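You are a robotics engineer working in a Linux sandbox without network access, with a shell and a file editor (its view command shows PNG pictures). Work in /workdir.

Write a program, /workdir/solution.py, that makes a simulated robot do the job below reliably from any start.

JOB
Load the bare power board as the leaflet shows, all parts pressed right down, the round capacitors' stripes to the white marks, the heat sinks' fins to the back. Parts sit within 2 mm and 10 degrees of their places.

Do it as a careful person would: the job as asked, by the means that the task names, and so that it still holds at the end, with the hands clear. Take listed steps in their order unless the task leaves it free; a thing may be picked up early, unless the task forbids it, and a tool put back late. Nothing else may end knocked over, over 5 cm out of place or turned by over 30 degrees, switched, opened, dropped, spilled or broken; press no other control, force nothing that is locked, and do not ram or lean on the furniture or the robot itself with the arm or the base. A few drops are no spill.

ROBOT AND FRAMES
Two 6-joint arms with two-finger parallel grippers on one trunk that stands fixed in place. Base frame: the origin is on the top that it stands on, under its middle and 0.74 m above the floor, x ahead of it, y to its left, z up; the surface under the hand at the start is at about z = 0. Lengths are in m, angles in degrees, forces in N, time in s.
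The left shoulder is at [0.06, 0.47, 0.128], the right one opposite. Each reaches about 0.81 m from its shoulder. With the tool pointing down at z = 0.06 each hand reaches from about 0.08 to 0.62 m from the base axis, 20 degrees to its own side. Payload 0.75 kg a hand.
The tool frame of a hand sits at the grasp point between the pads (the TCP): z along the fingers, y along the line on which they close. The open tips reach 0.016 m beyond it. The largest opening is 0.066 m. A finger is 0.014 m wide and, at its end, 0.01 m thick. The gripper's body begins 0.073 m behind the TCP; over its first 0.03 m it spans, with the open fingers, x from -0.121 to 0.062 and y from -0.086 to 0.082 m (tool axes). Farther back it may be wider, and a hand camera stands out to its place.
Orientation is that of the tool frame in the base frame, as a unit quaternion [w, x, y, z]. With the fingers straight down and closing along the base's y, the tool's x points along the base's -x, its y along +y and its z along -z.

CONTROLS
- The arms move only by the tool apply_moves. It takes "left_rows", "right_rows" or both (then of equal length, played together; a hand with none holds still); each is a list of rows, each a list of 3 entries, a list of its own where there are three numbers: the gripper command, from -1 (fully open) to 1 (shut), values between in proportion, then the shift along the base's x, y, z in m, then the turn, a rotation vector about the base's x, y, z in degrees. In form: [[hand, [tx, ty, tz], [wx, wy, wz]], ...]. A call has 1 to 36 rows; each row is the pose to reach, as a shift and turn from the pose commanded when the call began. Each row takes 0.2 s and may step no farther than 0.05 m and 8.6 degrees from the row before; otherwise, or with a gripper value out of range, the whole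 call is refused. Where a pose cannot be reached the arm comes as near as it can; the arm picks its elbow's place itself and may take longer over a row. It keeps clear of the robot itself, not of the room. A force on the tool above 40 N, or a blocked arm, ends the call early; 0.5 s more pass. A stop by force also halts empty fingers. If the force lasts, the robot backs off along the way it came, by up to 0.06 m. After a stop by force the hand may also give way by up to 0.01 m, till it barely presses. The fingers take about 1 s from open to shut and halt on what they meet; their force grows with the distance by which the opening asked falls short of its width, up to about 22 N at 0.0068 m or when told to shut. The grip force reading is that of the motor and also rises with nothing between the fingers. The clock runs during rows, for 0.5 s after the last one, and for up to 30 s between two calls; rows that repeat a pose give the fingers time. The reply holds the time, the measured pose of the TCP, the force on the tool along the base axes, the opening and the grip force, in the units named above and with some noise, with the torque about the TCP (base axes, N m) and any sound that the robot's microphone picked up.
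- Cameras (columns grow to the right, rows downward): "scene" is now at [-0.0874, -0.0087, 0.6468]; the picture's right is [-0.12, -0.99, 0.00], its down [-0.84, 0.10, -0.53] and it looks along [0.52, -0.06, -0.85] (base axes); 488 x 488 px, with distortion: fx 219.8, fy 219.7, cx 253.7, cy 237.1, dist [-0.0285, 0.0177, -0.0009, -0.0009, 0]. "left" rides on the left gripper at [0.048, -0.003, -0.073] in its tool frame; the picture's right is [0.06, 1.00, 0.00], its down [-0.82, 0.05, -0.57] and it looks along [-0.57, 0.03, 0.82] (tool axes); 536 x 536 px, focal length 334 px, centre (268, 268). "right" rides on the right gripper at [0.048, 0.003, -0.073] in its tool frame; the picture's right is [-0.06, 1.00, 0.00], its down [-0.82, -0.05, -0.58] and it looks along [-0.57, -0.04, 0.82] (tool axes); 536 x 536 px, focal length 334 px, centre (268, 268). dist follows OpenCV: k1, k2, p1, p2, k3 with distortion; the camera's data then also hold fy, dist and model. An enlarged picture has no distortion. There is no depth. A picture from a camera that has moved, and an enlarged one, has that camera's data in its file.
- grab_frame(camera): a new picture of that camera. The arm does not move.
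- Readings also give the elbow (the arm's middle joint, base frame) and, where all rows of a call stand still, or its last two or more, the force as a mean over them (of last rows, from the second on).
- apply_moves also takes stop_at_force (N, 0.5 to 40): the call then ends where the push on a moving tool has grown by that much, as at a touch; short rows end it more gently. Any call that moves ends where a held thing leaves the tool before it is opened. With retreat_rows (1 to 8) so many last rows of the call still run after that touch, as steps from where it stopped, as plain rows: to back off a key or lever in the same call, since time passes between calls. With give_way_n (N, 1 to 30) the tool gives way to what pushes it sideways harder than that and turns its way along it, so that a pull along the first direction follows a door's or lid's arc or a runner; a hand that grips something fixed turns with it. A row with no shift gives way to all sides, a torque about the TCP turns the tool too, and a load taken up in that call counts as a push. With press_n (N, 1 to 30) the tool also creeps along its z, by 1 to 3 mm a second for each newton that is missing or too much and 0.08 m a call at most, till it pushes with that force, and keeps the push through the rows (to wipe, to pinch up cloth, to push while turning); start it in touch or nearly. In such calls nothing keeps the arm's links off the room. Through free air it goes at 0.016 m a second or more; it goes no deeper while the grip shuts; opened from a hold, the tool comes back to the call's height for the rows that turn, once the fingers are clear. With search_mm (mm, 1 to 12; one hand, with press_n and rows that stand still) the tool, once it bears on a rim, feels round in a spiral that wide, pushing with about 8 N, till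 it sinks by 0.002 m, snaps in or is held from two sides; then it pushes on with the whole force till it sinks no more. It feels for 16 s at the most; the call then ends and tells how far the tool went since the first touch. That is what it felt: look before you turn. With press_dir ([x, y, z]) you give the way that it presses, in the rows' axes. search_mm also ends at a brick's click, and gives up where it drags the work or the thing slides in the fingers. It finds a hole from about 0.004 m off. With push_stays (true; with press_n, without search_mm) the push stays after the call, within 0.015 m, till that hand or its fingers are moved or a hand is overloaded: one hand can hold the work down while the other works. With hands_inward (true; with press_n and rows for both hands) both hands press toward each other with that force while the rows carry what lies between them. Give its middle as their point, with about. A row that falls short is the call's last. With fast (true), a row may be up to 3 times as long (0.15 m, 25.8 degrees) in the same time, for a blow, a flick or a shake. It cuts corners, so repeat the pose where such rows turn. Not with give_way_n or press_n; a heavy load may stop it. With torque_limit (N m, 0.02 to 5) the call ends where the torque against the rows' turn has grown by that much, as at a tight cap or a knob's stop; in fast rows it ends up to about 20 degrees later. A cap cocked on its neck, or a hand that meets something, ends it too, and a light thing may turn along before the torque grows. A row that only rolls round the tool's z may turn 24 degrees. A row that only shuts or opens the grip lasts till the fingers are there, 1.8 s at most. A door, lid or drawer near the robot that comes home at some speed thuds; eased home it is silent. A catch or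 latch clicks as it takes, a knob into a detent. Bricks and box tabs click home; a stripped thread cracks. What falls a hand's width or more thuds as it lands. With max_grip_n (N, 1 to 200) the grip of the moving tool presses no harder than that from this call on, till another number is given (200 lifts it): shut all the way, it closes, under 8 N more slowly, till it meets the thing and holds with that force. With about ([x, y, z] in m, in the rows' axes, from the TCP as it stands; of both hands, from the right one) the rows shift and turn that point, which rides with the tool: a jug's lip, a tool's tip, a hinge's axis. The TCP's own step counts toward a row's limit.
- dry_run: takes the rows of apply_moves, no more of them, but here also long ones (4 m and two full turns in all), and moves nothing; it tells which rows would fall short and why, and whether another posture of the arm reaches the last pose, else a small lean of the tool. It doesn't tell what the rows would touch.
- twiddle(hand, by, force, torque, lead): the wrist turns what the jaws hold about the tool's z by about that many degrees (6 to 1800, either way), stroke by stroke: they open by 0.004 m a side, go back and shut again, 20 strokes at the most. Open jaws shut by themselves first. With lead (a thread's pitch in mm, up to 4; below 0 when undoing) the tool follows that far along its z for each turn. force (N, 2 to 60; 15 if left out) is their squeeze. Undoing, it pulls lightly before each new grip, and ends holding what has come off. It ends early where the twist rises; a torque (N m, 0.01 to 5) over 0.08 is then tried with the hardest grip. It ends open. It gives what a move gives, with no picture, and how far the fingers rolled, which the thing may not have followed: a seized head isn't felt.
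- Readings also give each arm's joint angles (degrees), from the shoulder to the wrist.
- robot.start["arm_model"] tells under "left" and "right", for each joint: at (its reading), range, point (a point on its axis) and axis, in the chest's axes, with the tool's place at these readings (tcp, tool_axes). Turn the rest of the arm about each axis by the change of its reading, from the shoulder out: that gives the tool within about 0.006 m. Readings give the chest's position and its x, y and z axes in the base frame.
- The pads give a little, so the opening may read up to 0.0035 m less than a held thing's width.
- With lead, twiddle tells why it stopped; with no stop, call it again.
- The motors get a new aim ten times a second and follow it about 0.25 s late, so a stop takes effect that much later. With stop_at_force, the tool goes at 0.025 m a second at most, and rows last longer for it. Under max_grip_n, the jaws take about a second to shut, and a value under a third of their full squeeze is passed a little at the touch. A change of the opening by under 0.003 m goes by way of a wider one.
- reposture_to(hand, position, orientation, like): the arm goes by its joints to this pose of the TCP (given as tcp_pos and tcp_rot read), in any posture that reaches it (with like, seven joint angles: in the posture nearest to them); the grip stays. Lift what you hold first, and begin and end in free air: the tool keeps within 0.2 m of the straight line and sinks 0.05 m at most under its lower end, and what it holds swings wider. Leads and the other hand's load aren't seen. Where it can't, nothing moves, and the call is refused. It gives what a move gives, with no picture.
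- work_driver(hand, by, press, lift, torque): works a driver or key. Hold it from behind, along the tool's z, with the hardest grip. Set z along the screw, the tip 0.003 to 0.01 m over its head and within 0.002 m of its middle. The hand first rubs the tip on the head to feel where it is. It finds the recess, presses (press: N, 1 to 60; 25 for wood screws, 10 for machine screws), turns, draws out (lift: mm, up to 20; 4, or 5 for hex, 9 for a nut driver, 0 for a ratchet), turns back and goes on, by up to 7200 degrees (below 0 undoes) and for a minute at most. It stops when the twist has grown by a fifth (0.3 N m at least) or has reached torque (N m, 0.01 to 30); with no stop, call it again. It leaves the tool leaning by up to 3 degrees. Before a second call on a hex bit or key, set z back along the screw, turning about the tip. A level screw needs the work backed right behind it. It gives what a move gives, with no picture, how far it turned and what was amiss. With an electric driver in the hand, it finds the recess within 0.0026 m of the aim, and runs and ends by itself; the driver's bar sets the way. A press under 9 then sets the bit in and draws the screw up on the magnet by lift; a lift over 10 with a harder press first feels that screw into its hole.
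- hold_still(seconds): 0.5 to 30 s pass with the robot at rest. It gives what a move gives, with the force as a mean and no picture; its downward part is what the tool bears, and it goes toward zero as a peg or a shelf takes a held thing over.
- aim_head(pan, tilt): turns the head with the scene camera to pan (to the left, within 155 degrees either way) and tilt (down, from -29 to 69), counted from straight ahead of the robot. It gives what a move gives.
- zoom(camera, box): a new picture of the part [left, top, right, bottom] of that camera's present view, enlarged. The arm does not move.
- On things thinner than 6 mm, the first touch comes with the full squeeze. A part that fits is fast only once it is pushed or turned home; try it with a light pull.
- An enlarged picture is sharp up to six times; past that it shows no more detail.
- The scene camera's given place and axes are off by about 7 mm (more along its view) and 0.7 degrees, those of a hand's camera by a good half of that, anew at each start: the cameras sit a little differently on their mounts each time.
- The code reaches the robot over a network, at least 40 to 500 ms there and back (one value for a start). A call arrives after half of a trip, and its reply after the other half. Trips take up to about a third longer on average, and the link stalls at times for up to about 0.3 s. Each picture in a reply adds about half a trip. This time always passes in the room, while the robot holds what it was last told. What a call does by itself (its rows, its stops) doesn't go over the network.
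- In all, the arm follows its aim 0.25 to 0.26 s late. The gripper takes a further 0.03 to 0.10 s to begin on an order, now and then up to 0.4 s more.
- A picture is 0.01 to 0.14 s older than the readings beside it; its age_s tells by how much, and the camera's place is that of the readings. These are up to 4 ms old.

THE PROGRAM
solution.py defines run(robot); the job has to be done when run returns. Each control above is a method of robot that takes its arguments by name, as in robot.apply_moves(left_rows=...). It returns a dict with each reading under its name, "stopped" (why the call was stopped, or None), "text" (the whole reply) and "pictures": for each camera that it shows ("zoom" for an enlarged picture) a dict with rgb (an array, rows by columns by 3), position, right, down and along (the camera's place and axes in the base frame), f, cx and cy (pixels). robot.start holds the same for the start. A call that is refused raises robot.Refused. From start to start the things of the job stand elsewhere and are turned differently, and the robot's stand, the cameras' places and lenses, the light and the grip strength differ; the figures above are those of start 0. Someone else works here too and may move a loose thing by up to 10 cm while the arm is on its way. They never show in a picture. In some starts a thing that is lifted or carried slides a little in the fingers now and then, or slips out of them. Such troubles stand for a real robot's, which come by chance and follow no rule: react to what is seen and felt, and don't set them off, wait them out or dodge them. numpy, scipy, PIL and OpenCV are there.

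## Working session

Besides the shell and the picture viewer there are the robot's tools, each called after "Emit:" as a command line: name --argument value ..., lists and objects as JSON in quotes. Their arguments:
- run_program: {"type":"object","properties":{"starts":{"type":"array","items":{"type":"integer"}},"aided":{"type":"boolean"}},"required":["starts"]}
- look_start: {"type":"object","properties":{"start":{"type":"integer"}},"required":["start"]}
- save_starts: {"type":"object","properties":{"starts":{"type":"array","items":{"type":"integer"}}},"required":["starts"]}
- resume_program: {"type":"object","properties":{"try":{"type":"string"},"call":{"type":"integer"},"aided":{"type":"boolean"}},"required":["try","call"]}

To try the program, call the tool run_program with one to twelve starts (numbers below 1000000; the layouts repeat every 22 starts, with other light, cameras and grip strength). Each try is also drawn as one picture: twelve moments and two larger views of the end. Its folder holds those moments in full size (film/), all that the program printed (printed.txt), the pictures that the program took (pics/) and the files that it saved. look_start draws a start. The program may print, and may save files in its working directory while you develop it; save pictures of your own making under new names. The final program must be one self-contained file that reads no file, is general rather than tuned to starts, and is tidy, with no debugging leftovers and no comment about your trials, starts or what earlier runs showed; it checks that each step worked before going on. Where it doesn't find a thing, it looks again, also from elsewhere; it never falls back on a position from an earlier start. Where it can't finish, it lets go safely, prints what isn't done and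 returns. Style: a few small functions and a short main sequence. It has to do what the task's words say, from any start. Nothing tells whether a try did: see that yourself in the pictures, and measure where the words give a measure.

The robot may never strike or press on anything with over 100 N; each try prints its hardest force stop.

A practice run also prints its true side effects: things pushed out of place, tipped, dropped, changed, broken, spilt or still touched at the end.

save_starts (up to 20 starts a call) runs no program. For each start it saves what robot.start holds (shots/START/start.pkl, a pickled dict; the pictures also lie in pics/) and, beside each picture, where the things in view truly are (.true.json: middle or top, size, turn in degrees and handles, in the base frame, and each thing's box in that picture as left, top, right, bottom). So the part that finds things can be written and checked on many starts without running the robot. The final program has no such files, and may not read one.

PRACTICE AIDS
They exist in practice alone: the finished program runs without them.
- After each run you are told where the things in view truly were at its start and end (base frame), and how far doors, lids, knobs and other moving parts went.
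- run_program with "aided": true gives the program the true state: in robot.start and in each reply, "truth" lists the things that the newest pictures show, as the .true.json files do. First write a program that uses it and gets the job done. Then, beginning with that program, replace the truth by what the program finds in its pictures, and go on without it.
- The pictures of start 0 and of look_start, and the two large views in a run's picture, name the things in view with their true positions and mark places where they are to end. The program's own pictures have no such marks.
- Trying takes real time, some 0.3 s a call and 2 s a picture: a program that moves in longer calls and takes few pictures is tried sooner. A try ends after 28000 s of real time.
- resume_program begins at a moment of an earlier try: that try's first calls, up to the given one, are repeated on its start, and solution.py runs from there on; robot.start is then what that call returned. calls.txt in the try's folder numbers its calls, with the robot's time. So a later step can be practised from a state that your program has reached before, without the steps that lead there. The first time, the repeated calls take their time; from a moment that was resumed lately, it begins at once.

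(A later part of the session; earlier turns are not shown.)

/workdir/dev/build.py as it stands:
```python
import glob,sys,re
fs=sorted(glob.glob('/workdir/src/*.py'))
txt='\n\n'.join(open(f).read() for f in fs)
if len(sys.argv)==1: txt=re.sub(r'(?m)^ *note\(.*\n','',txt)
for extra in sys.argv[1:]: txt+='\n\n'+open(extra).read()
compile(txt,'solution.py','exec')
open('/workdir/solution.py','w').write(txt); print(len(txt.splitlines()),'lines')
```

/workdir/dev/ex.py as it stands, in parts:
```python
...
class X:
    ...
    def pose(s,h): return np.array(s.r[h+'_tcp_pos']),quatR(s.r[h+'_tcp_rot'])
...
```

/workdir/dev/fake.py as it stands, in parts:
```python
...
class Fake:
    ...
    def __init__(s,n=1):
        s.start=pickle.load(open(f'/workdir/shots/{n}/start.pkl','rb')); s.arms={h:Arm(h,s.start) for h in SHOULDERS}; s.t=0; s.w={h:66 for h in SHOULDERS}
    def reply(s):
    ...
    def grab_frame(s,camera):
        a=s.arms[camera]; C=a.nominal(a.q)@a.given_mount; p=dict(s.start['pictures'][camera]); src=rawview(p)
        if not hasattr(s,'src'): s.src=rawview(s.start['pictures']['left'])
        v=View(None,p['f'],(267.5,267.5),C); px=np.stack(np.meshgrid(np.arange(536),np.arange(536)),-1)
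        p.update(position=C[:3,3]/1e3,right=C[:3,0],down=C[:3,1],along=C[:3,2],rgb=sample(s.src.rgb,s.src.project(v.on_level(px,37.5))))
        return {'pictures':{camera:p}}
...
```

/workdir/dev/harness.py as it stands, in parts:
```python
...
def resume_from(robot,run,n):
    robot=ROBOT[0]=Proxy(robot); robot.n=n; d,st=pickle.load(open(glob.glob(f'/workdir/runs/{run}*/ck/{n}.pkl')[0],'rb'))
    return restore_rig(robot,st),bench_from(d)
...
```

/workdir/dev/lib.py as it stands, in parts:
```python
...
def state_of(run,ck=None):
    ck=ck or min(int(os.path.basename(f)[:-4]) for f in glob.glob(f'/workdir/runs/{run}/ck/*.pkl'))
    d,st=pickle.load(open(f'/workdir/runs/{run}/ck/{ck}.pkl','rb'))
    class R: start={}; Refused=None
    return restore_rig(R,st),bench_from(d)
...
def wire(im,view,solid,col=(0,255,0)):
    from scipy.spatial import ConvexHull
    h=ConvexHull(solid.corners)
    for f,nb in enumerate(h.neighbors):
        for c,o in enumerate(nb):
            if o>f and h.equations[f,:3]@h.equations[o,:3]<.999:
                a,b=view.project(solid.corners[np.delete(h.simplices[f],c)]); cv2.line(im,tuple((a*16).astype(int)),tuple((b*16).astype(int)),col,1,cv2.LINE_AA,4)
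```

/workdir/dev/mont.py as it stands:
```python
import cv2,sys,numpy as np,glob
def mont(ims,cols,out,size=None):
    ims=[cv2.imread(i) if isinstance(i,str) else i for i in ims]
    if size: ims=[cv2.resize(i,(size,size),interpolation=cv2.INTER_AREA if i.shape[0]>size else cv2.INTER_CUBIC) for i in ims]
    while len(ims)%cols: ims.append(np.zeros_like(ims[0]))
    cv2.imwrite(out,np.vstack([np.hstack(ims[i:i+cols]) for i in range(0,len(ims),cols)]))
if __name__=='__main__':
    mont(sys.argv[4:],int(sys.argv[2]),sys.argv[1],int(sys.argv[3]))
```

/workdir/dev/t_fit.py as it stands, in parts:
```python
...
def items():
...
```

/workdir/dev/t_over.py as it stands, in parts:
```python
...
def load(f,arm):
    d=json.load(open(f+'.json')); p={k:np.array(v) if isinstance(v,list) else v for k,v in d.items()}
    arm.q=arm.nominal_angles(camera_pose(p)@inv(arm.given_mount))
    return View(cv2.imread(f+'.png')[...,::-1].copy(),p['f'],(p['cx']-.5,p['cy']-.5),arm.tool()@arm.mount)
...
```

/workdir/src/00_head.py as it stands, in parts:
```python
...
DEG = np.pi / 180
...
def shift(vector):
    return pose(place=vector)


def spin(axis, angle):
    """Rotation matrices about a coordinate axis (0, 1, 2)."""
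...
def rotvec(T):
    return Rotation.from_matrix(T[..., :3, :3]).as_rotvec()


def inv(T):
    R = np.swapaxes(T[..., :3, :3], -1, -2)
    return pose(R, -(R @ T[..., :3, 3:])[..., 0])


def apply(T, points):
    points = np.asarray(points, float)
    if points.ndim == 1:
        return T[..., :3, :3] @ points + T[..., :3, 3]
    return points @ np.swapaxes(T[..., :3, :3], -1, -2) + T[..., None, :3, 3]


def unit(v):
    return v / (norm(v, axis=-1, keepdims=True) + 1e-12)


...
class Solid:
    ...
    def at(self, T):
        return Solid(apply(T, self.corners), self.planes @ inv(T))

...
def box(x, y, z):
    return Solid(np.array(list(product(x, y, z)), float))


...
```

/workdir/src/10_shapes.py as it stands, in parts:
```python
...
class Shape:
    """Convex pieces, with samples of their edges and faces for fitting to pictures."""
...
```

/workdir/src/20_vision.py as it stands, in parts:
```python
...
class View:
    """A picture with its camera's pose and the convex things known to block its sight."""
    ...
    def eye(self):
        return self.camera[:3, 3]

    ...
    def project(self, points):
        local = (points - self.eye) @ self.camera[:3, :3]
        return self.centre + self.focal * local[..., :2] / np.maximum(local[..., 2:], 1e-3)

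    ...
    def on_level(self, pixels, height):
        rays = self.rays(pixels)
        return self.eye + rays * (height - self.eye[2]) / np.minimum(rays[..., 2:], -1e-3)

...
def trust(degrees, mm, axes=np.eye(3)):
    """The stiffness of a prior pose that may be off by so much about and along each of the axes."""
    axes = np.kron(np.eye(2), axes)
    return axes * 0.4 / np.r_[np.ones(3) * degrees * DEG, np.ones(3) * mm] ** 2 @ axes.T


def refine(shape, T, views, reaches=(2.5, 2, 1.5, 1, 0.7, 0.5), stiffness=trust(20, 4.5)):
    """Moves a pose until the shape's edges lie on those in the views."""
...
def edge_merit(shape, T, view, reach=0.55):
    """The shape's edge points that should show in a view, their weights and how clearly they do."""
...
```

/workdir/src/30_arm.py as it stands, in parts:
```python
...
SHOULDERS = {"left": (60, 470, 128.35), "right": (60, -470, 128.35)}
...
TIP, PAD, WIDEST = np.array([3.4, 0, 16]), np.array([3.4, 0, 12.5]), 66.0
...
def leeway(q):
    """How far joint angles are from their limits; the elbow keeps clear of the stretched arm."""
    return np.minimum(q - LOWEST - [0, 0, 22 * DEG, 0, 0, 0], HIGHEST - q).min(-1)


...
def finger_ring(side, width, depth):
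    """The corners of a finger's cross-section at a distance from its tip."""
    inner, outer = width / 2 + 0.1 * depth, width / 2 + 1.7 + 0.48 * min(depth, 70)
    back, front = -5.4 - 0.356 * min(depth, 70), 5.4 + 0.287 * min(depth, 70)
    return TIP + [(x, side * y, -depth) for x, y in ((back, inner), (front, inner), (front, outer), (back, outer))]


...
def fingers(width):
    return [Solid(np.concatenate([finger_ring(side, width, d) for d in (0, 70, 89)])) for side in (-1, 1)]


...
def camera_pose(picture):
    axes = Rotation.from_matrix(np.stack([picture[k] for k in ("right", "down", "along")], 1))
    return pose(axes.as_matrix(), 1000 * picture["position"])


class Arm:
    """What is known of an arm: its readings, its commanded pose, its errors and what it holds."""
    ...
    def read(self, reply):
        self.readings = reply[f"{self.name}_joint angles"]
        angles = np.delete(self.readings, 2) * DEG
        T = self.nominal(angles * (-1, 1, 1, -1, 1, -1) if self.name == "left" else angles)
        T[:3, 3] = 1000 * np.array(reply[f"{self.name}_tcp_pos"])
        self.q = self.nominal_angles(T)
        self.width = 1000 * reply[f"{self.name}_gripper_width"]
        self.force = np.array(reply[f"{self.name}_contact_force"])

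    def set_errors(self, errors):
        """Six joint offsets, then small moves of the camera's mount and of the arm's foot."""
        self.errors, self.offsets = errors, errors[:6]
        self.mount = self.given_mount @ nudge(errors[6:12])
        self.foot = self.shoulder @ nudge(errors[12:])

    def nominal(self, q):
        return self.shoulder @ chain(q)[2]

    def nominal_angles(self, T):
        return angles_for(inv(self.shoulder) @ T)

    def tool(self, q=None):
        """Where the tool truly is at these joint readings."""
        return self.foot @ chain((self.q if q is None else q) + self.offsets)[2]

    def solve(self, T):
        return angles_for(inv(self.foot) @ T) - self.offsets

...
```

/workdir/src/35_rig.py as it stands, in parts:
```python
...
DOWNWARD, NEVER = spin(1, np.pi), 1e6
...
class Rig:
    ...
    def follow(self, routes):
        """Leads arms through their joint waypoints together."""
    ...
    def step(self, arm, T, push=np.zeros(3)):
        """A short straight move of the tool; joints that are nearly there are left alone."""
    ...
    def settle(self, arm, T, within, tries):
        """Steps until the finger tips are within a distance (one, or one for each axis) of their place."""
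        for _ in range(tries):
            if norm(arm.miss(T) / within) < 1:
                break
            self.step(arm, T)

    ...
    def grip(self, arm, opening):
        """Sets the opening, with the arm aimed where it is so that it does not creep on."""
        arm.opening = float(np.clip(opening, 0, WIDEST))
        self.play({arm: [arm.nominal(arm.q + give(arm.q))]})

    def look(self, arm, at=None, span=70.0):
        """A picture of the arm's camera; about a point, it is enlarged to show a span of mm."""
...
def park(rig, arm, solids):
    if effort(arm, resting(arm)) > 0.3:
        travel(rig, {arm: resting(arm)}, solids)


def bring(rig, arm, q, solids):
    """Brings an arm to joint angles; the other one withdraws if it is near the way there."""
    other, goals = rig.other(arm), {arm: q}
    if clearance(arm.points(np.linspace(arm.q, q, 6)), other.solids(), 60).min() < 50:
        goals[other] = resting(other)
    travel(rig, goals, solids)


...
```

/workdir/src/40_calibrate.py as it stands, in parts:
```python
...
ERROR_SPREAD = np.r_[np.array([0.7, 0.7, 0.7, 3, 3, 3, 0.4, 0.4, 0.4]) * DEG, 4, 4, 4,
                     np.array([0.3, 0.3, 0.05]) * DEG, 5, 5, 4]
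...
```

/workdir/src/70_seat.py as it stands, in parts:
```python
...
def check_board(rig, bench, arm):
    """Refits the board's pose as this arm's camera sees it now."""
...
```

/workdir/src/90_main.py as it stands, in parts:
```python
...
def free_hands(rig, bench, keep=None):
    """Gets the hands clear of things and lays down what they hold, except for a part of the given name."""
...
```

```bash
cd /workdir; cat runs/020_start7/log.txt | cut -c1-220; ls runs/020_start7/pics | tail
```

```text
245 577 again reservoir capacitor 114 0.82 at (160.2 355.9 12.2) moved (0.4 0.8 0.2) (0.3 -0.5 -0.1)
     truth (162.0 356.0 12.0) minus belief (1.8 0.1 -0.2)  yaw 102.0 tilt 90
[[ -0.97  -0.18   0.15 149.43]
 [ -0.07   0.85   0.53 346.97]
 [ -0.22   0.5   -0.84  23.39]
 [  0.     0.     0.     1.  ]]
40 miss [ 0.03 -0.31 -0.84] F [-0.4 -2.6  3.8] q [-78.9   -3.59 138.27  16.    75.22 -96.1 ] want [-78.91  -3.7  138.22  15.99  75.47 -96.23] torque [0.12, 0.08, 0.08]
30 miss [ 0.14 -0.89  0.08] F [ 0.5 -1.5  3.7] q [-78.4   -3.11 139.69  16.5   73.22 -96.29] want [-78.32  -3.1  139.77  16.46  73.28 -96.42] torque [0.12, 0.08, 0.09]
24 miss [-0.28 -1.67 -0.21] F [ 0.1 -1.6  4. ] q [-78.11  -2.54 140.47  16.7   71.87 -96.52] want [-77.96  -2.69 140.68  16.76  71.95 -96.54] torque [0.17, 0.07, 0.07]
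18 miss [ 0.22 -1.33 -0.51] F [-0.4 -1.7  3.8] q [-77.62  -2.04 141.41  17.1   70.44 -96.73] want [-77.59  -2.24 141.57  17.08  70.6  -96.69] torque [0.15, 0.06, 0.09]
13 miss [ 0.06 -1.56 -0.34] F [ 0.3 -2.2  3.9] q [-77.33  -1.65 142.09  17.33  69.35 -96.74] want [-77.27  -1.84 142.3   17.37  69.45 -96.82] torque [0.15, 0.04, 0.06]
9 miss [-0.22 -1.97  0.19] F [-0.2 -1.1  4.2] q [-77.22  -1.37 142.59  17.54  68.57 -96.95] want [-77.02  -1.5  142.88  17.61  68.53 -96.94] torque [0.17, 0.07, 0.08]
6 miss [-0.84 -3.1   1.35] F [-1.  -4.8 14.1] q [-77.27  -1.38 142.88  17.62  68.09 -97.18] want [-76.82  -1.23 143.3   17.79  67.83 -97.03] torque [-0.05, 0.11, 0.09]
3 miss [-1.26 -5.03  3.32] F [-3.6 -7.  26.8] q [-77.34  -1.4  142.97  17.69  67.84 -97.35] want [-76.62  -0.95 143.72  17.98  67.13 -97.13] torque [-0.26, 0.16, 0.07]
286_zoom.json
286_zoom.png
296_zoom.json
296_zoom.png
297_left.json
297_left.png
```

```bash
cd /workdir; python3 dev/mont.py /tmp/m.png 2 640 runs/020_start7/pics/296_zoom.png runs/020_start7/pics/297_left.png
```

```text
(no output)
```

View /tmp/m.png

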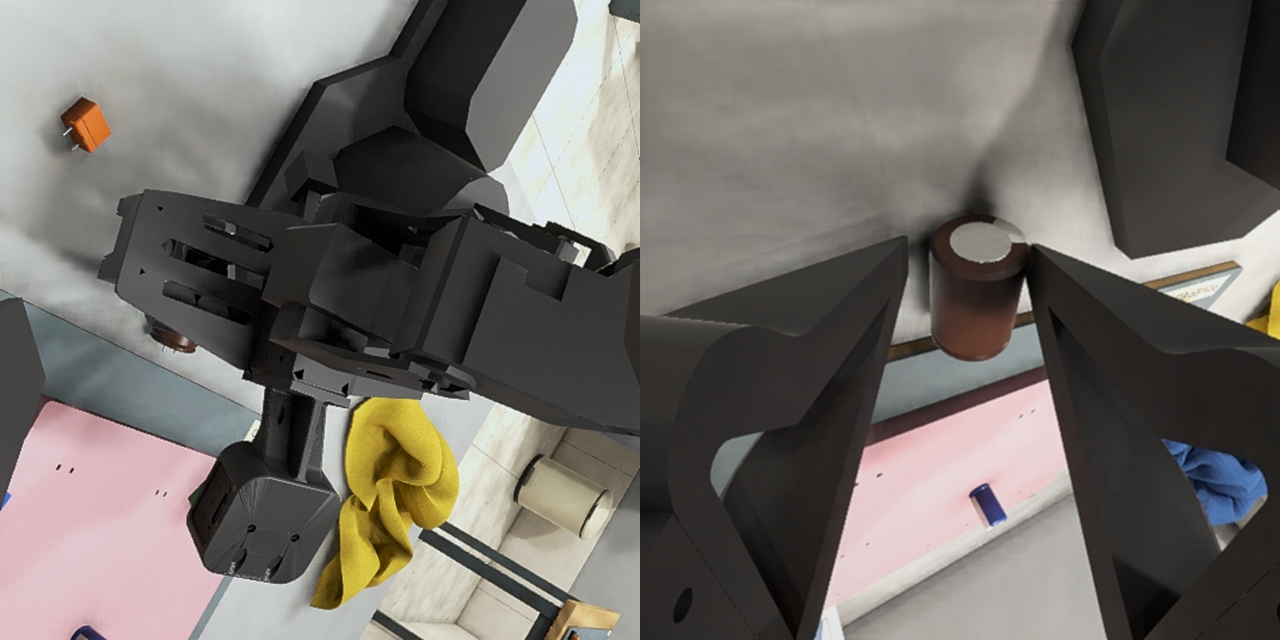

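```bash
cd /workdir; cat > dev/exp10.py <<'E'
def run(robot):
    rig,bench=resume_from(robot._r,'019_start7',242); robot=rig.robot
    free_hands(rig,bench); arm=rig.arms[0]; park(rig,rig.arms[1],bench.no_go)
    spot=np.array([135,130,0.]); arm.opening=30
    base=spin(2,-80*DEG)@DOWNWARD
    def low(T): return apply(T,np.concatenate([f.corners for f in fingers(30)]))[:,2].min()
    for ax,angs in ((0,(0,10,20,30,40,50,-15,-30,-45,0)),(1,(10,20,35,-10,-20,-35,0))):
      for a in angs:
        R=base@spin(ax,a*DEG); T=pose(R,spot)@shift(-TIP); T=shift(-low(T)*Z)@T
        if leeway(arm.solve(T))<0: print('skip',ax,a); continue
        try:
            rig.follow({arm:[arm.solve(shift(45*Z)@T)]})
            rig.settle(arm,shift(12*Z)@T,1,2); out=[]
            for h in (9,6,3,0,-2,-4):
                rig.step(arm,shift(h*Z)@T); out.append('%d: %.1f F%.0f'%(h,low(arm.tool()),arm.force[2]))
                if arm.force[2]>14: break
            rig.step(arm,arm.tool(),-6*Z); out.append('P: %.1f F%.0f'%(low(arm.tool()),arm.force[2]))
            print(ax,a,' | '.join(out),flush=True)
            if (ax,a) in((0,30),(0,0)): rig.look(arm,apply(arm.tool(),TIP),60)
            rig.step(arm,shift(45*Z)@arm.tool())
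        except Trouble as e: print(ax,a,e)
E
python3 dev/build.py dev/exp10.py dev/harness.py
```

```text
2317 lines
```

Emit:
resume_program --try "019_start7" --call 242

```text
start 7: the program ran to its end; ended at 709 s after 140 calls; force stops 1, the hardest at 54 N; side effects: none; picture: runs/021_start7/film.png
truly, at the start (base frame, m): bare power board middle [0.335, 0.124, 0.026], turned 80.0 degrees; main transformer middle [0.4, 0.578, 0.02], turned -124.0 degrees; standby transformer middle [0.547, -0.297, 0.012], turned -174.0 degrees; output capacitor middle [0.35, -0.1, 0.025], turned -90.0 degrees; output capacitor middle [0.341, -0.392, 0.008], turned 43.0 degrees; output capacitor middle [0.35, 0.415, 0.025], turned -90.0 degrees; line choke middle [0.218, 0.504, 0.02], turned 89.0 degrees; ring choke middle [0.155, -0.106, 0.007], turned -114.0 degrees; mains capacitor middle [0.486, -0.062, 0.013], turned 106.0 degrees; mains capacitor middle [0.255, -0.1, 0.022], turned -90.0 degrees; relay middle [0.491, -0.191, 0.015], turned 147.0 degrees; mains header middle [0.116, 0.245, 0.005], turned -111.0 degrees; output header middle [0.461, -0.366, 0.005], turned 102.0 degrees; heat sink middle [0.51, 0.442, 0.021], turned 179.0 degrees; heat sink middle [0.224, -0.33, 0.015], turned 70.0 degrees; reservoir capacitor middle [0.162, 0.356, 0.012], turned 102.0 degrees
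truly, at the end (base frame, m): bare power board middle [0.335, 0.124, 0.026], turned 80.0 degrees; main transformer middle [0.4, 0.578, 0.02], turned -124.0 degrees; standby transformer middle [0.547, -0.297, 0.012], turned -174.0 degrees; output capacitor middle [0.35, -0.1, 0.025], turned -90.0 degrees; output capacitor middle [0.341, -0.392, 0.008], turned 43.0 degrees; output capacitor middle [0.35, 0.415, 0.025], turned -90.0 degrees; ring choke middle [0.155, -0.106, 0.007], turned -114.0 degrees; mains capacitor middle [0.486, -0.062, 0.013], turned 106.0 degrees; mains capacitor middle [0.255, -0.1, 0.022], turned -90.0 degrees; relay middle [0.491, -0.191, 0.015], turned 147.0 degrees; bridge rectifier middle [0.525, 0.554, 0.003], turned -11.0 degrees; mains header middle [0.116, 0.245, 0.005], turned -111.0 degrees; output header middle [0.461, -0.366, 0.005], turned 102.0 degrees; heat sink middle [0.264, 0.1, 0.05], turned 80.0 degrees; heat sink middle [0.224, -0.33, 0.015], turned 70.0 degrees; reservoir capacitor middle [0.162, 0.356, 0.012], turned 102.0 degrees
```

```bash
cd /workdir; cat runs/021_start7/log.txt | cut -c1-220; ls runs/021_start7/pics | tail -6
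```

```text
0 0 9: 8.8 F3 | 6: 5.4 F3 | 3: 3.0 F4 | 0: 2.8 F13 | -2: 2.7 F20 | P: 2.8 F7
0 10 9: 10.7 F3 | 6: 6.5 F2 | 3: 4.1 F8 | 0: 3.9 F17 | P: 3.9 F5
0 20 9: 9.5 F3 | 6: 6.5 F2 | 3: 5.5 F11 | 0: 5.3 F18 | P: 5.4 F7
0 30 9: 9.7 F4 | 6: 6.8 F7 | 3: 6.6 F14 | 0: 6.3 F22 | P: 6.5 F7
0 40 9: 25.7 F31 | P: 25.6 F5
289 614 reply stopped in row 4 (left hand): the force on the tool passed its limit at 54 N (the readings are from after the stop); the commanded pose is now the measured one ['stopped in row 4 (left hand): the force on t
0 50 a move was stopped (stopped in row 4 (left hand): the force on the tool passed its limit at 54 N (the readings are from after the stop); the commanded pose is now the measured one)
0 -15 9: 10.0 F3 | 6: 6.8 F3 | 3: 4.8 F9 | 0: 4.7 F17 | P: 4.9 F0
0 -30 9: 9.2 F4 | 6: 6.8 F7 | 3: 6.6 F14 | 0: 6.5 F19 | P: 6.6 F5
0 -45 9: 8.7 F3 | 6: 8.3 F6 | 3: 8.2 F15 | P: 8.2 F8
0 0 9: 10.1 F3 | 6: 7.1 F3 | 3: 4.1 F4 | 0: 2.9 F11 | -2: 2.8 F19 | P: 2.8 F3
1 10 9: 9.6 F3 | 6: 6.4 F4 | 3: 3.8 F8 | 0: 3.6 F13 | -2: 3.7 F20 | P: 3.7 F2
1 20 9: 8.2 F2 | 6: 6.5 F3 | 3: 4.4 F11 | 0: 4.3 F18 | P: 4.3 F3
1 35 9: 10.8 F2 | 6: 7.1 F2 | 3: 5.9 F11 | 0: 5.9 F13 | -2: 5.7 F17 | P: 5.7 F7
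1 -10 9: 9.4 F4 | 6: 6.4 F3 | 3: 3.6 F3 | 0: 2.5 F14 | P: 2.5 F-1
1 -20 9: 10.1 F4 | 6: 6.4 F4 | 3: 3.9 F4 | 0: 2.4 F12 | -2: 2.3 F20 | P: 2.3 F1
skip 1 -35
1 0 9: 9.4 F3 | 6: 5.7 F3 | 3: 3.4 F2 | 0: 3.1 F17 | P: 3.1 F3
295_zoom.json
295_zoom.png
323_zoom.json
323_zoom.png
369_zoom.json
369_zoom.png
```

```bash
cd /workdir/dev; cat > t1.py <<'E'
from lib import *
rig,bench=state_of('019_start7',242); arm=rig.arms[0]; out=[]
for n in ('295','323'):
    f=f'/workdir/runs/021_start7/pics/{n}_zoom'; j=json.load(open(f+'.json'))
    given=camera_pose({k:np.array(v) for k,v in j.items()}); q=arm.nominal_angles(given@inv(arm.given_mount)); T=arm.tool(q)
    v=View(cv2.imread(f+'.png')[...,::-1].copy(),j['f'],(j['cx']-.5,j['cy']-.5),T@arm.mount)
    im=cv2.convertScaleAbs(v.rgb[...,::-1],alpha=1.4)
    for s in fingers(30): wire(im,v,s.at(T))
    for side in (-1,1): wire(im,v,box((-7,7),(side*15,side*25),(0,18.8)).at(T),(0,0,255))
    cv2.imwrite(f'/tmp/a{n}.png',im); out.append(f'/tmp/a{n}.png')
print(arm.errors/ERROR_SPREAD)
E
python3 t1.py; python3 mont.py /tmp/m.png 2 640 /tmp/a295.png /tmp/a323.png
```

```text
[ 0.73  0.35 -0.43 -0.25  0.29  0.75  0.68 -0.1   0.1  -0.47  0.16 -0.13 -0.27 -0.1   0.05  0.29  0.05  0.55]
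```

View /tmp/m.png

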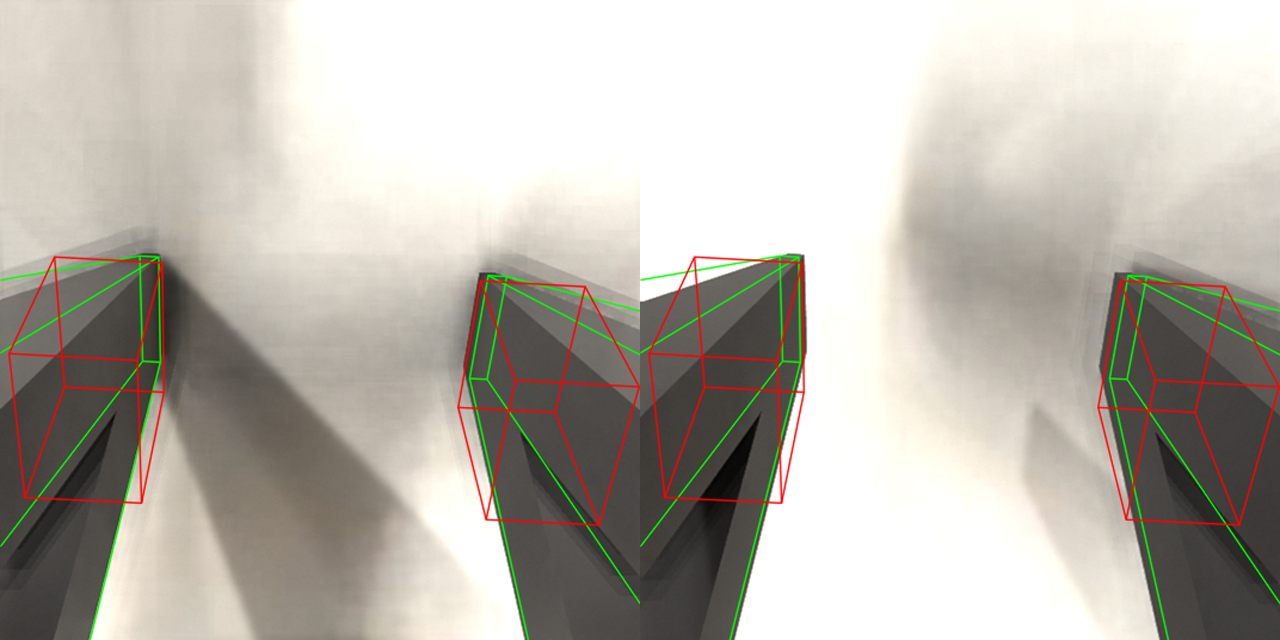

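```bash
cd /workdir/dev; cat > t1.py <<'E'
from lib import *
class Tips:
    middle=np.array([0,0,16.])
    def __init__(s,w):
        rows=[]
        for side in (-1,1):
            a,b=finger_ring(side,w,0),finger_ring(side,w,22)
            for p,q,n in ((a[0],a[1],10),(a[0],b[0],14),(a[1],a[2],3)):
                rows+=[np.r_[p+(q-p)*t,unit(q-p)] for t in (np.arange(n)+.5)/n]
        s.p,s.t=np.hsplit(np.array(rows),2)
    def edges_from(s,eye): return s.p,s.t,np.ones(len(s.p))
    signal=staticmethod(Shape.signal)
fs=[]
for n in (1,3,5,6,7,12,13,19):
    rig,b=state_of(f'019_start{n}'); st=pickle.load(open(f'/workdir/shots/{n}/start.pkl','rb'))
    for arm in rig.arms:
        p=st['pictures'][arm.name]; w=st[arm.name+'_gripper_width']*1e3
        v=View(p['rgb'],p['f'],(p['cx']-.5,p['cy']-.5),arm.mount); sh=Tips(66)
        T=refine(sh,np.eye(4),[v],(2,2,1.5,1,1,.7,.5,.5),trust(0.01,20)); _,ww,m=edge_merit(sh,T,v)
        print(n,arm.name,'w %.1f f %.1f'%(w,p['f']),'offset',T[:3,3],'share %.2f'%m.mean(),'mount err',arm.errors[9:12],'given',arm.given_mount[:3,3])
        im=v.rgb[...,::-1].copy(); im=cv2.resize(im,None,fx=4,fy=4,interpolation=cv2.INTER_CUBIC)
        for q in v.project(apply(T,sh.p)): cv2.circle(im,tuple((q*4+1.5).astype(int)),2,(0,0,255),-1)
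        cv2.imwrite(f'/tmp/f{len(fs)}.png',im[1000:1700,500:1650]); fs.append(f'/tmp/f{len(fs)}.png')
E
python3 t1.py; python3 -c "
import cv2,numpy as np
cv2.imwrite('/tmp/m.png',np.vstack([cv2.imread('/tmp/f%d.png'%k) for k in (0,9)]))"
```

```text
1 left w 66.2 f 333.5 offset [-0.9  -0.14  2.4 ] share 0.83 mount err [ 0.55 -4.69 -1.12] given [ 47.73  -3.17 -71.48]
1 right w 66.1 f 333.5 offset [0.7  0.55 0.18] share 0.83 mount err [ 2.06 -0.48  0.68] given [ 48.21   3.45 -73.06]
3 left w 65.9 f 333.5 offset [ 0.14 -0.04  1.8 ] share 0.81 mount err [ 3.02 -2.15  4.83] given [ 47.51  -2.61 -71.26]
3 right w 65.9 f 333.5 offset [ 1.19 -0.52 -0.12] share 0.83 mount err [ 0.03 -3.92 -0.07] given [ 48.59   2.1  -73.03]
5 left w 66.0 f 333.5 offset [ 1.04 -0.33  1.85] share 0.83 mount err [ 0.34 -1.14 -3.77] given [ 48.3   -3.08 -71.56]
5 right w 66.2 f 333.5 offset [-0.4   0.07 -0.12] share 0.81 mount err [5.86 3.65 0.14] given [ 46.76   2.82 -73.35]
6 left w 66.2 f 333.5 offset [1.21 0.02 1.91] share 0.79 mount err [ 1.25  0.77 -7.94] given [ 48.37  -2.69 -71.31]
6 right w 65.8 f 333.5 offset [-0.72  0.43  0.43] share 0.82 mount err [ 2.32 -1.05 -0.1 ] given [ 46.78   3.28 -73.06]
7 left w 65.9 f 333.5 offset [ 0.25 -0.1   1.82] share 0.83 mount err [-1.88  0.63 -0.5 ] given [ 47.51  -3.21 -71.16]
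7 right w 65.8 f 333.5 offset [ 1.38 -0.28 -0.18] share 0.82 mount err [ 3.64 -0.81 -4.02] given [ 48.84   2.56 -73.37]
12 left w 65.9 f 333.5 offset [ 0.51 -0.42  1.33] share 0.83 mount err [ 0.34 -2.24  4.85] given [ 47.7   -3.1  -71.83]
12 right w 65.8 f 333.5 offset [0.56 0.94 0.12] share 0.81 mount err [-2.83 -2.38 -5.97] given [ 47.93   3.72 -73.18]
13 left w 65.9 f 333.5 offset [ 1.06 -0.3   1.62] share 0.83 mount err [ 0.18  5.07 -3.96] given [ 48.61  -3.11 -71.15]
13 right w 65.8 f 333.5 offset [ 0.33  1.47 -0.58] share 0.80 mount err [1.7  0.6  4.18] given [ 47.61   3.97 -73.41]
19 left w 65.8 f 333.5 offset [ 0.77 -0.11  2.71] share 0.84 mount err [-0.24  3.33  2.61] given [ 48.21  -2.79 -71.02]
19 right w 65.8 f 333.5 offset [-0.29  0.57 -0.41] share 0.81 mount err [-3.13 -1.15 -1.71] given [ 46.99   3.13 -73.3 ]
```

View /tmp/m.png

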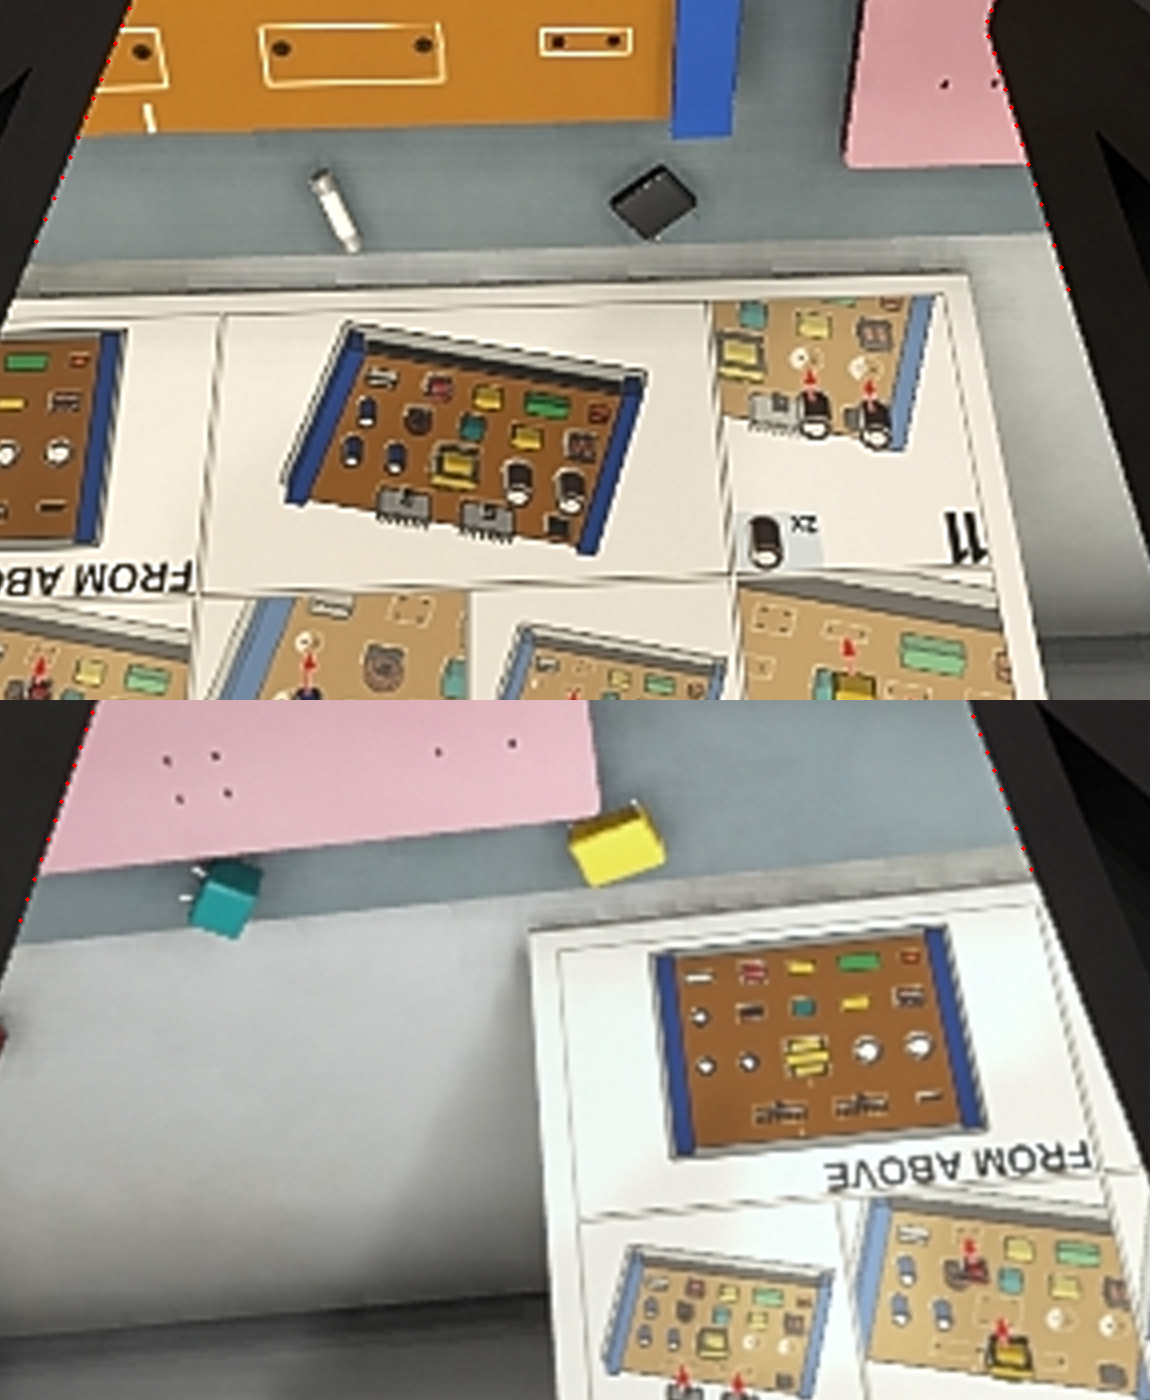

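```bash
cd /workdir/dev; cat > t1.py <<'E'
from lib import *
for n in (0,1,3,5,7):
    st=pickle.load(open(f'/workdir/shots/{n}/start.pkl','rb'))
    for h in SHOULDERS:
        T=pose(Rotation.from_quat(np.roll(st[h+'_tcp_rot'],-1)).as_matrix(),np.array(st[h+'_tcp_pos'])*1e3)
        a=Arm(h,st); M=inv(T)@camera_pose(st['pictures'][h])
        ang=np.delete(a.readings,2)*DEG; N=a.nominal(ang*((-1,1,1,-1,1,-1) if h=='left' else 1))
        print(n,h,'mount',M[:3,3],rotvec(M)/DEG,'joint FK - tcp',N[:3,3]-T[:3,3],rotvec(N@inv(T))/DEG,st['pictures'][h].get('age_s'))
print({k:v for k,v in st['pictures']['left'].items() if k!='rgb'}); print(st['left_tcp_pos'],st['left_tcp_rot'],st['left_joint angles'])
E
python3 t1.py; cat ../runs/021_start7/pics/295_zoom.json
```

```text
0 left mount [ 47.61  -2.78 -71.97] [-28.06 -26.44  83.62] joint FK - tcp [0.31 0.07 0.  ] [-0.05  0.09  0.01] 0.099
0 right mount [ 48.47   3.36 -73.45] [-26.83 -28.61  90.22] joint FK - tcp [-0.02  0.4  -0.12] [-0.03  0.07 -0.03] 0.078
1 left mount [ 47.61  -3.18 -71.57] [-28.06 -26.39  83.51] joint FK - tcp [-0.1   0.02 -0.13] [-0.02  0.1   0.04] 0.028
1 right mount [ 48.21   3.41 -73.07] [-26.96 -28.55  90.18] joint FK - tcp [ 0.05  0.06 -0.22] [-0.    0.    0.06] 0.019
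3 left mount [ 47.49  -2.68 -71.27] [-28.13 -26.39  83.56] joint FK - tcp [ 0.06  0.11 -0.3 ] [0.01 0.01 0.06] 0.112
3 right mount [ 48.43   2.16 -73.13] [-26.82 -28.52  90.23] joint FK - tcp [-0.29 -0.07 -0.04] [-0.06  0.12  0.02] 0.096
5 left mount [ 48.3   -3.13 -71.56] [-28.05 -26.5   83.55] joint FK - tcp [-0.26 -0.15  0.23] [ 0.01 -0.    0.04] 0.041
5 right mount [ 46.72   2.76 -73.38] [-26.76 -28.62  90.2 ] joint FK - tcp [-0.18  0.25  0.11] [0.01 0.04 0.07] 0.029
7 left mount [ 47.36  -3.14 -71.27] [-28.13 -26.42  83.64] joint FK - tcp [ 0.03 -0.13  0.12] [-0.    0.13 -0.08] 0.024
7 right mount [ 48.88   2.56 -73.35] [-27.04 -28.63  90.23] joint FK - tcp [-0.08 -0.1   0.  ] [ 0.01 -0.03 -0.03] 0.041
{'position': array([0.25, 0.18, 0.34]), 'right': array([-0.06,  1.  ,  0.01]), 'down': array([0.82, 0.04, 0.57]), 'along': array([ 0.57,  0.04, -0.82]), 'f': 333.5, 'cx': 268.0, 'cy': 268.0, 'age_s': 0.024}
[0.2989, 0.1884, 0.2679] [-0.004, 0.001, 1.0, 0.006] [49.7, 3.1, 0.0, 78.6, 0.0, 99.2, 49.5]
{"position": [0.1205, 0.1706, 0.0871], "right": [0.9681, 0.2502, 0.0125], "down": [0.1949, -0.7839, 0.5895], "along": [0.1573, -0.5683, -0.8076], "f": 869.1, "cx": 246.8, "cy": 396.1, "age_s": 0.05}
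```

```bash
cd /workdir; cat > dev/exp10.py <<'E'
def run(robot):
    rig,bench=resume_from(robot._r,'019_start7',242); robot=rig.robot
    free_hands(rig,bench); arm=rig.arms[0]; park(rig,rig.arms[1],bench.no_go); park(rig,arm,bench.no_go)
    for k in range(3):
        r=robot.hold_still(seconds=1.5); rig.read(r)
        for a in rig.arms:
            g=robot.grab_frame(camera=a.name); G=inv(a.nominal(a.q))@camera_pose(g['pictures'][a.name]); print(a.name,G[:3,3],rotvec(G)/DEG,list(g) if k==0 else '')
            a.given_mount=G; a.set_errors(a.errors)
    def pad(w): return np.array(list(product((-7,7),(-w/2-10,w/2+10),(0,16))))
    def touch(a,spot,R,label):
        a.opening=0; T=pose(R,spot)@shift((0,0,-16))
        bring(rig,a,a.solve(shift(45*Z)@T),bench.no_go)
        if label=='board': check_board(rig,bench,a)
        rig.settle(a,shift(9*Z)@T,1,2); out=[]
        for h in (5,2,0,-2,-4):
            rig.step(a,shift(h*Z)@T); out.append('%d: %.1f F%.0f'%(h,apply(a.tool(),pad(0))[:,2].min()-spot[2],a.force[2]))
            if a.force[2]>12: break
        print(a.name,label,' | '.join(out),flush=True); rig.step(a,shift(60*Z)@a.tool())
    for a in rig.arms:
        R=spin(2,(-50 if a.name=='left' else 50)*DEG)@DOWNWARD
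        touch(a,apply(bench.board,(0,-50,0)),R,'board')
        touch(a,apply(bench.board,(-37,66,30)),R,'heat sink')
        touch(a,np.array([135,100,0.]),R,'table')
        park(rig,a,bench.no_go)
    a=arm; bring(rig,a,a.solve(pose(spin(2,-110*DEG)@DOWNWARD,(-20,200,200))),bench.no_go); a.opening=66; rig.grip(a,66); rig.look(a)
    print(a.tool()@a.mount)
E
python3 dev/build.py dev/exp10.py dev/harness.py
```

```text
2322 lines
```

Emit:
resume_program --try "019_start7" --call 242

```text
start 7: the program ran to its end; ended at 651 s after 63 calls; force stops 0; side effects: none; picture: runs/022_start7/film.png
truly, at the start (base frame, m): bare power board middle [0.335, 0.124, 0.026], turned 80.0 degrees; main transformer middle [0.4, 0.578, 0.02], turned -124.0 degrees; standby transformer middle [0.547, -0.297, 0.012], turned -174.0 degrees; output capacitor middle [0.35, -0.1, 0.025], turned -90.0 degrees; output capacitor middle [0.341, -0.392, 0.008], turned 43.0 degrees; output capacitor middle [0.35, 0.415, 0.025], turned -90.0 degrees; line choke middle [0.218, 0.504, 0.02], turned 89.0 degrees; ring choke middle [0.155, -0.106, 0.007], turned -114.0 degrees; mains capacitor middle [0.486, -0.062, 0.013], turned 106.0 degrees; mains capacitor middle [0.255, -0.1, 0.022], turned -90.0 degrees; relay middle [0.491, -0.191, 0.015], turned 147.0 degrees; mains header middle [0.116, 0.245, 0.005], turned -111.0 degrees; output header middle [0.461, -0.366, 0.005], turned 102.0 degrees; heat sink middle [0.51, 0.442, 0.021], turned 179.0 degrees; heat sink middle [0.224, -0.33, 0.015], turned 70.0 degrees; reservoir capacitor middle [0.162, 0.356, 0.012], turned 102.0 degrees
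truly, at the end (base frame, m): bare power board middle [0.335, 0.124, 0.026], turned 80.0 degrees; main transformer middle [0.4, 0.578, 0.02], turned -124.0 degrees; output capacitor middle [0.35, -0.1, 0.025], turned -90.0 degrees; output capacitor middle [0.341, -0.392, 0.008], turned 43.0 degrees; output capacitor middle [0.35, 0.415, 0.025], turned -90.0 degrees; line choke middle [0.218, 0.504, 0.02], turned 89.0 degrees; ring choke middle [0.155, -0.106, 0.007], turned -114.0 degrees; mains capacitor middle [0.486, -0.062, 0.013], turned 106.0 degrees; mains capacitor middle [0.255, -0.1, 0.022], turned -90.0 degrees; relay middle [0.491, -0.191, 0.015], turned 147.0 degrees; bridge rectifier middle [0.525, 0.554, 0.003], turned -11.0 degrees; mains header middle [0.116, 0.245, 0.005], turned -111.0 degrees; output header middle [0.461, -0.366, 0.005], turned 102.0 degrees; heat sink middle [0.264, 0.101, 0.05], turned 80.0 degrees; heat sink middle [0.224, -0.33, 0.015], turned 70.0 degrees; reservoir capacitor middle [0.162, 0.356, 0.012], turned 102.0 degrees
```

```bash
cd /workdir; cat runs/022_start7/log.txt | cut -c1-220; ls runs/022_start7/pics | tail -3
```

```text
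left [ 47.37  -3.06 -71.19] [-28.22 -26.51  83.52] ['stopped', 'text', 'taken', 'pictures']
right [ 48.52   2.89 -73.66] [-26.92 -28.53  90.2 ] ['stopped', 'text', 'taken', 'pictures']
left [ 47.23  -3.06 -71.17] [-28.19 -26.55  83.6 ] 
right [ 48.73   2.96 -73.48] [-26.97 -28.62  90.18] 
left [ 47.23  -2.99 -71.15] [-28.17 -26.55  83.58] 
right [ 48.64   2.92 -73.58] [-26.96 -28.63  90.18] 
256 583 print 308.59 0.92 (0.2 -0.1 -0.1)(0.0 -0.0 -0.0)
left board 5: 4.4 F3 | 2: 2.4 F4 | 0: 1.8 F8 | -2: 1.8 F14
left heat sink 5: 6.1 F3 | 2: 3.2 F3 | 0: 2.2 F11 | -2: 2.3 F14
left table 5: 5.4 F3 | 2: 3.0 F9 | 0: 3.0 F14
280 613 print 219.48 0.87 (-2.2 0.6 -0.8)(-0.0 -0.1 0.0)
right board 5: -0.7 F13
right heat sink 5: -0.0 F1 | 2: -0.7 F4 | 0: -0.8 F9 | -2: 3.9 F11 | -4: -1.1 F7
right table 5: 4.5 F0 | 2: 0.4 F5 | 0: 0.4 F1 | -2: 0.4 F13
[[  0.96  -0.23  -0.16  -8.2 ]
 [ -0.28  -0.79  -0.55 246.24]
 [  0.     0.57  -0.82 271.28]
 [  0.     0.     0.     1.  ]]
323_right.png
349_left.json
349_left.png
```

View /workdir/runs/022_start7/pics/349_left.png

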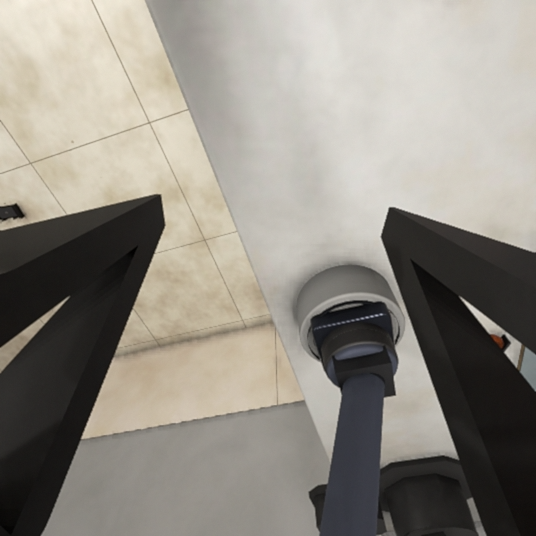

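```bash
cd /workdir/dev; cat > t1.py <<'E'
from lib import *
v=View(None,333.5,(267.5,267.5),np.array([[0.96,-0.23,-0.16,-8.2],[-0.28,-0.79,-0.55,246.24],[0,0.57,-0.82,271.28],[0,0,0,1]]))
print(v.on_level(np.array([(146,0),(190,111),(238,232),(271,315)]),0))
E
python3 t1.py; cd ..; cat > dev/exp10.py <<'E'
def run(robot):
    rig,bench=resume_from(robot._r,'019_start7',242); robot=rig.robot
    free_hands(rig,bench); a=rig.arms[0]; park(rig,rig.arms[1],bench.no_go); park(rig,a,bench.no_go)
    D=a.given_mount[:3,3]-(48,-3,-73); a.opening=20
    bring(rig,a,a.solve(pose(spin(2,-110*DEG)@DOWNWARD,(-110,180,120))),bench.no_go)
    for label,yaw,ext in (('+x',-180,lambda d:8.8+.287*d),('+y',-90,lambda d:10+10+.4*max(d-15,0)),('-x',0,lambda d:7+.3*max(d-12,0))):
        R=spin(2,yaw*DEG)@DOWNWARD
        def at(x,d): return pose(R,(x,180,16-d))@shift(-D)
        try:
            rig.follow({a:[a.solve(at(-125,-90)),a.solve(at(-125,-30))]})
            for d in (4,9,14,20,26,33,42,55):
                x0=-62-ext(d)
                rig.step(a,at(x0-20,d)); rig.settle(a,at(x0-14,d),1,2); out=[]
                for k in range(-10,17,4):
                    rig.step(a,at(x0+k,d)); T=a.tool()@shift(D); tip=apply(T,(0,0,16))
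                    out.append('%.1f F%.0f'%(tip[0],a.force[0]))
                    if a.force[0]<-7: break
                print(label,'depth %.1f'%-tip[2],'tilt %.1f'%(T[0,2]/DEG),' | '.join(out[-3:]),flush=True)
                rig.step(a,shift(-14*X)@a.tool())
            rig.step(a,at(-125,-90))
        except Trouble as e: print(label,e); rig.step(a,shift(80*Z-20*X)@a.tool())
E
python3 dev/build.py dev/exp10.py dev/harness.py
```

```text
[[-77.29 285.68   0.  ]
 [-76.84 217.75   0.  ]
 [-76.1  110.35   0.  ]
 [-75.28   1.9    0.  ]]
2317 lines
```

```bash
cd /workdir; sed -i 's/x0=-62-ext/x0=-76.5-ext/; s/at(-125,/at(-135,/g' dev/exp10.py; python3 dev/build.py dev/exp10.py dev/harness.py
```

```text
2317 lines
```

Emit:
resume_program --try "019_start7" --call 242

```text
start 7: the program ran to its end; ended at 778 s after 219 calls; force stops 0; side effects: none; picture: runs/023_start7/film.png
truly, at the start (base frame, m): bare power board middle [0.335, 0.124, 0.026], turned 80.0 degrees; main transformer middle [0.4, 0.578, 0.02], turned -124.0 degrees; standby transformer middle [0.547, -0.297, 0.012], turned -174.0 degrees; output capacitor middle [0.35, -0.1, 0.025], turned -90.0 degrees; output capacitor middle [0.341, -0.392, 0.008], turned 43.0 degrees; output capacitor middle [0.35, 0.415, 0.025], turned -90.0 degrees; line choke middle [0.218, 0.504, 0.02], turned 89.0 degrees; ring choke middle [0.155, -0.106, 0.007], turned -114.0 degrees; mains capacitor middle [0.486, -0.062, 0.013], turned 106.0 degrees; mains capacitor middle [0.255, -0.1, 0.022], turned -90.0 degrees; relay middle [0.491, -0.191, 0.015], turned 147.0 degrees; mains header middle [0.116, 0.245, 0.005], turned -111.0 degrees; output header middle [0.461, -0.366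, 0.005], turned 102.0 degrees; heat sink middle [0.51, 0.442, 0.021], turned 179.0 degrees; heat sink middle [0.224, -0.33, 0.015], turned 70.0 degrees; reservoir capacitor middle [0.162, 0.356, 0.012], turned 102.0 degrees
truly, at the end (base frame, m): bare power board middle [0.335, 0.124, 0.026], turned 80.0 degrees; main transformer middle [0.4, 0.578, 0.02], turned -124.0 degrees; standby transformer middle [0.547, -0.297, 0.012], turned -174.0 degrees; output capacitor middle [0.35, -0.1, 0.025], turned -90.0 degrees; output capacitor middle [0.341, -0.392, 0.008], turned 43.0 degrees; output capacitor middle [0.35, 0.415, 0.025], turned -90.0 degrees; line choke middle [0.218, 0.504, 0.02], turned 89.0 degrees; ring choke middle [0.155, -0.106, 0.007], turned -114.0 degrees; mains capacitor middle [0.486, -0.062, 0.013], turned 106.0 degrees; mains capacitor middle [0.255, -0.1, 0.022], turned -90.0 degrees; relay middle [0.491, -0.191, 0.015], turned 147.0 degrees; bridge rectifier middle [0.525, 0.554, 0.003], turned -11.0 degrees; mains header middle [0.116, 0.245, 0.005], turned -111.0 degrees; output header middle [0.461, -0.366, 0.005], turned 102.0 degrees; heat sink middle [0.264, 0.101, 0.05], turned 80.0 degrees; heat sink middle [0.224, -0.33, 0.015], turned 70.0 degrees
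```

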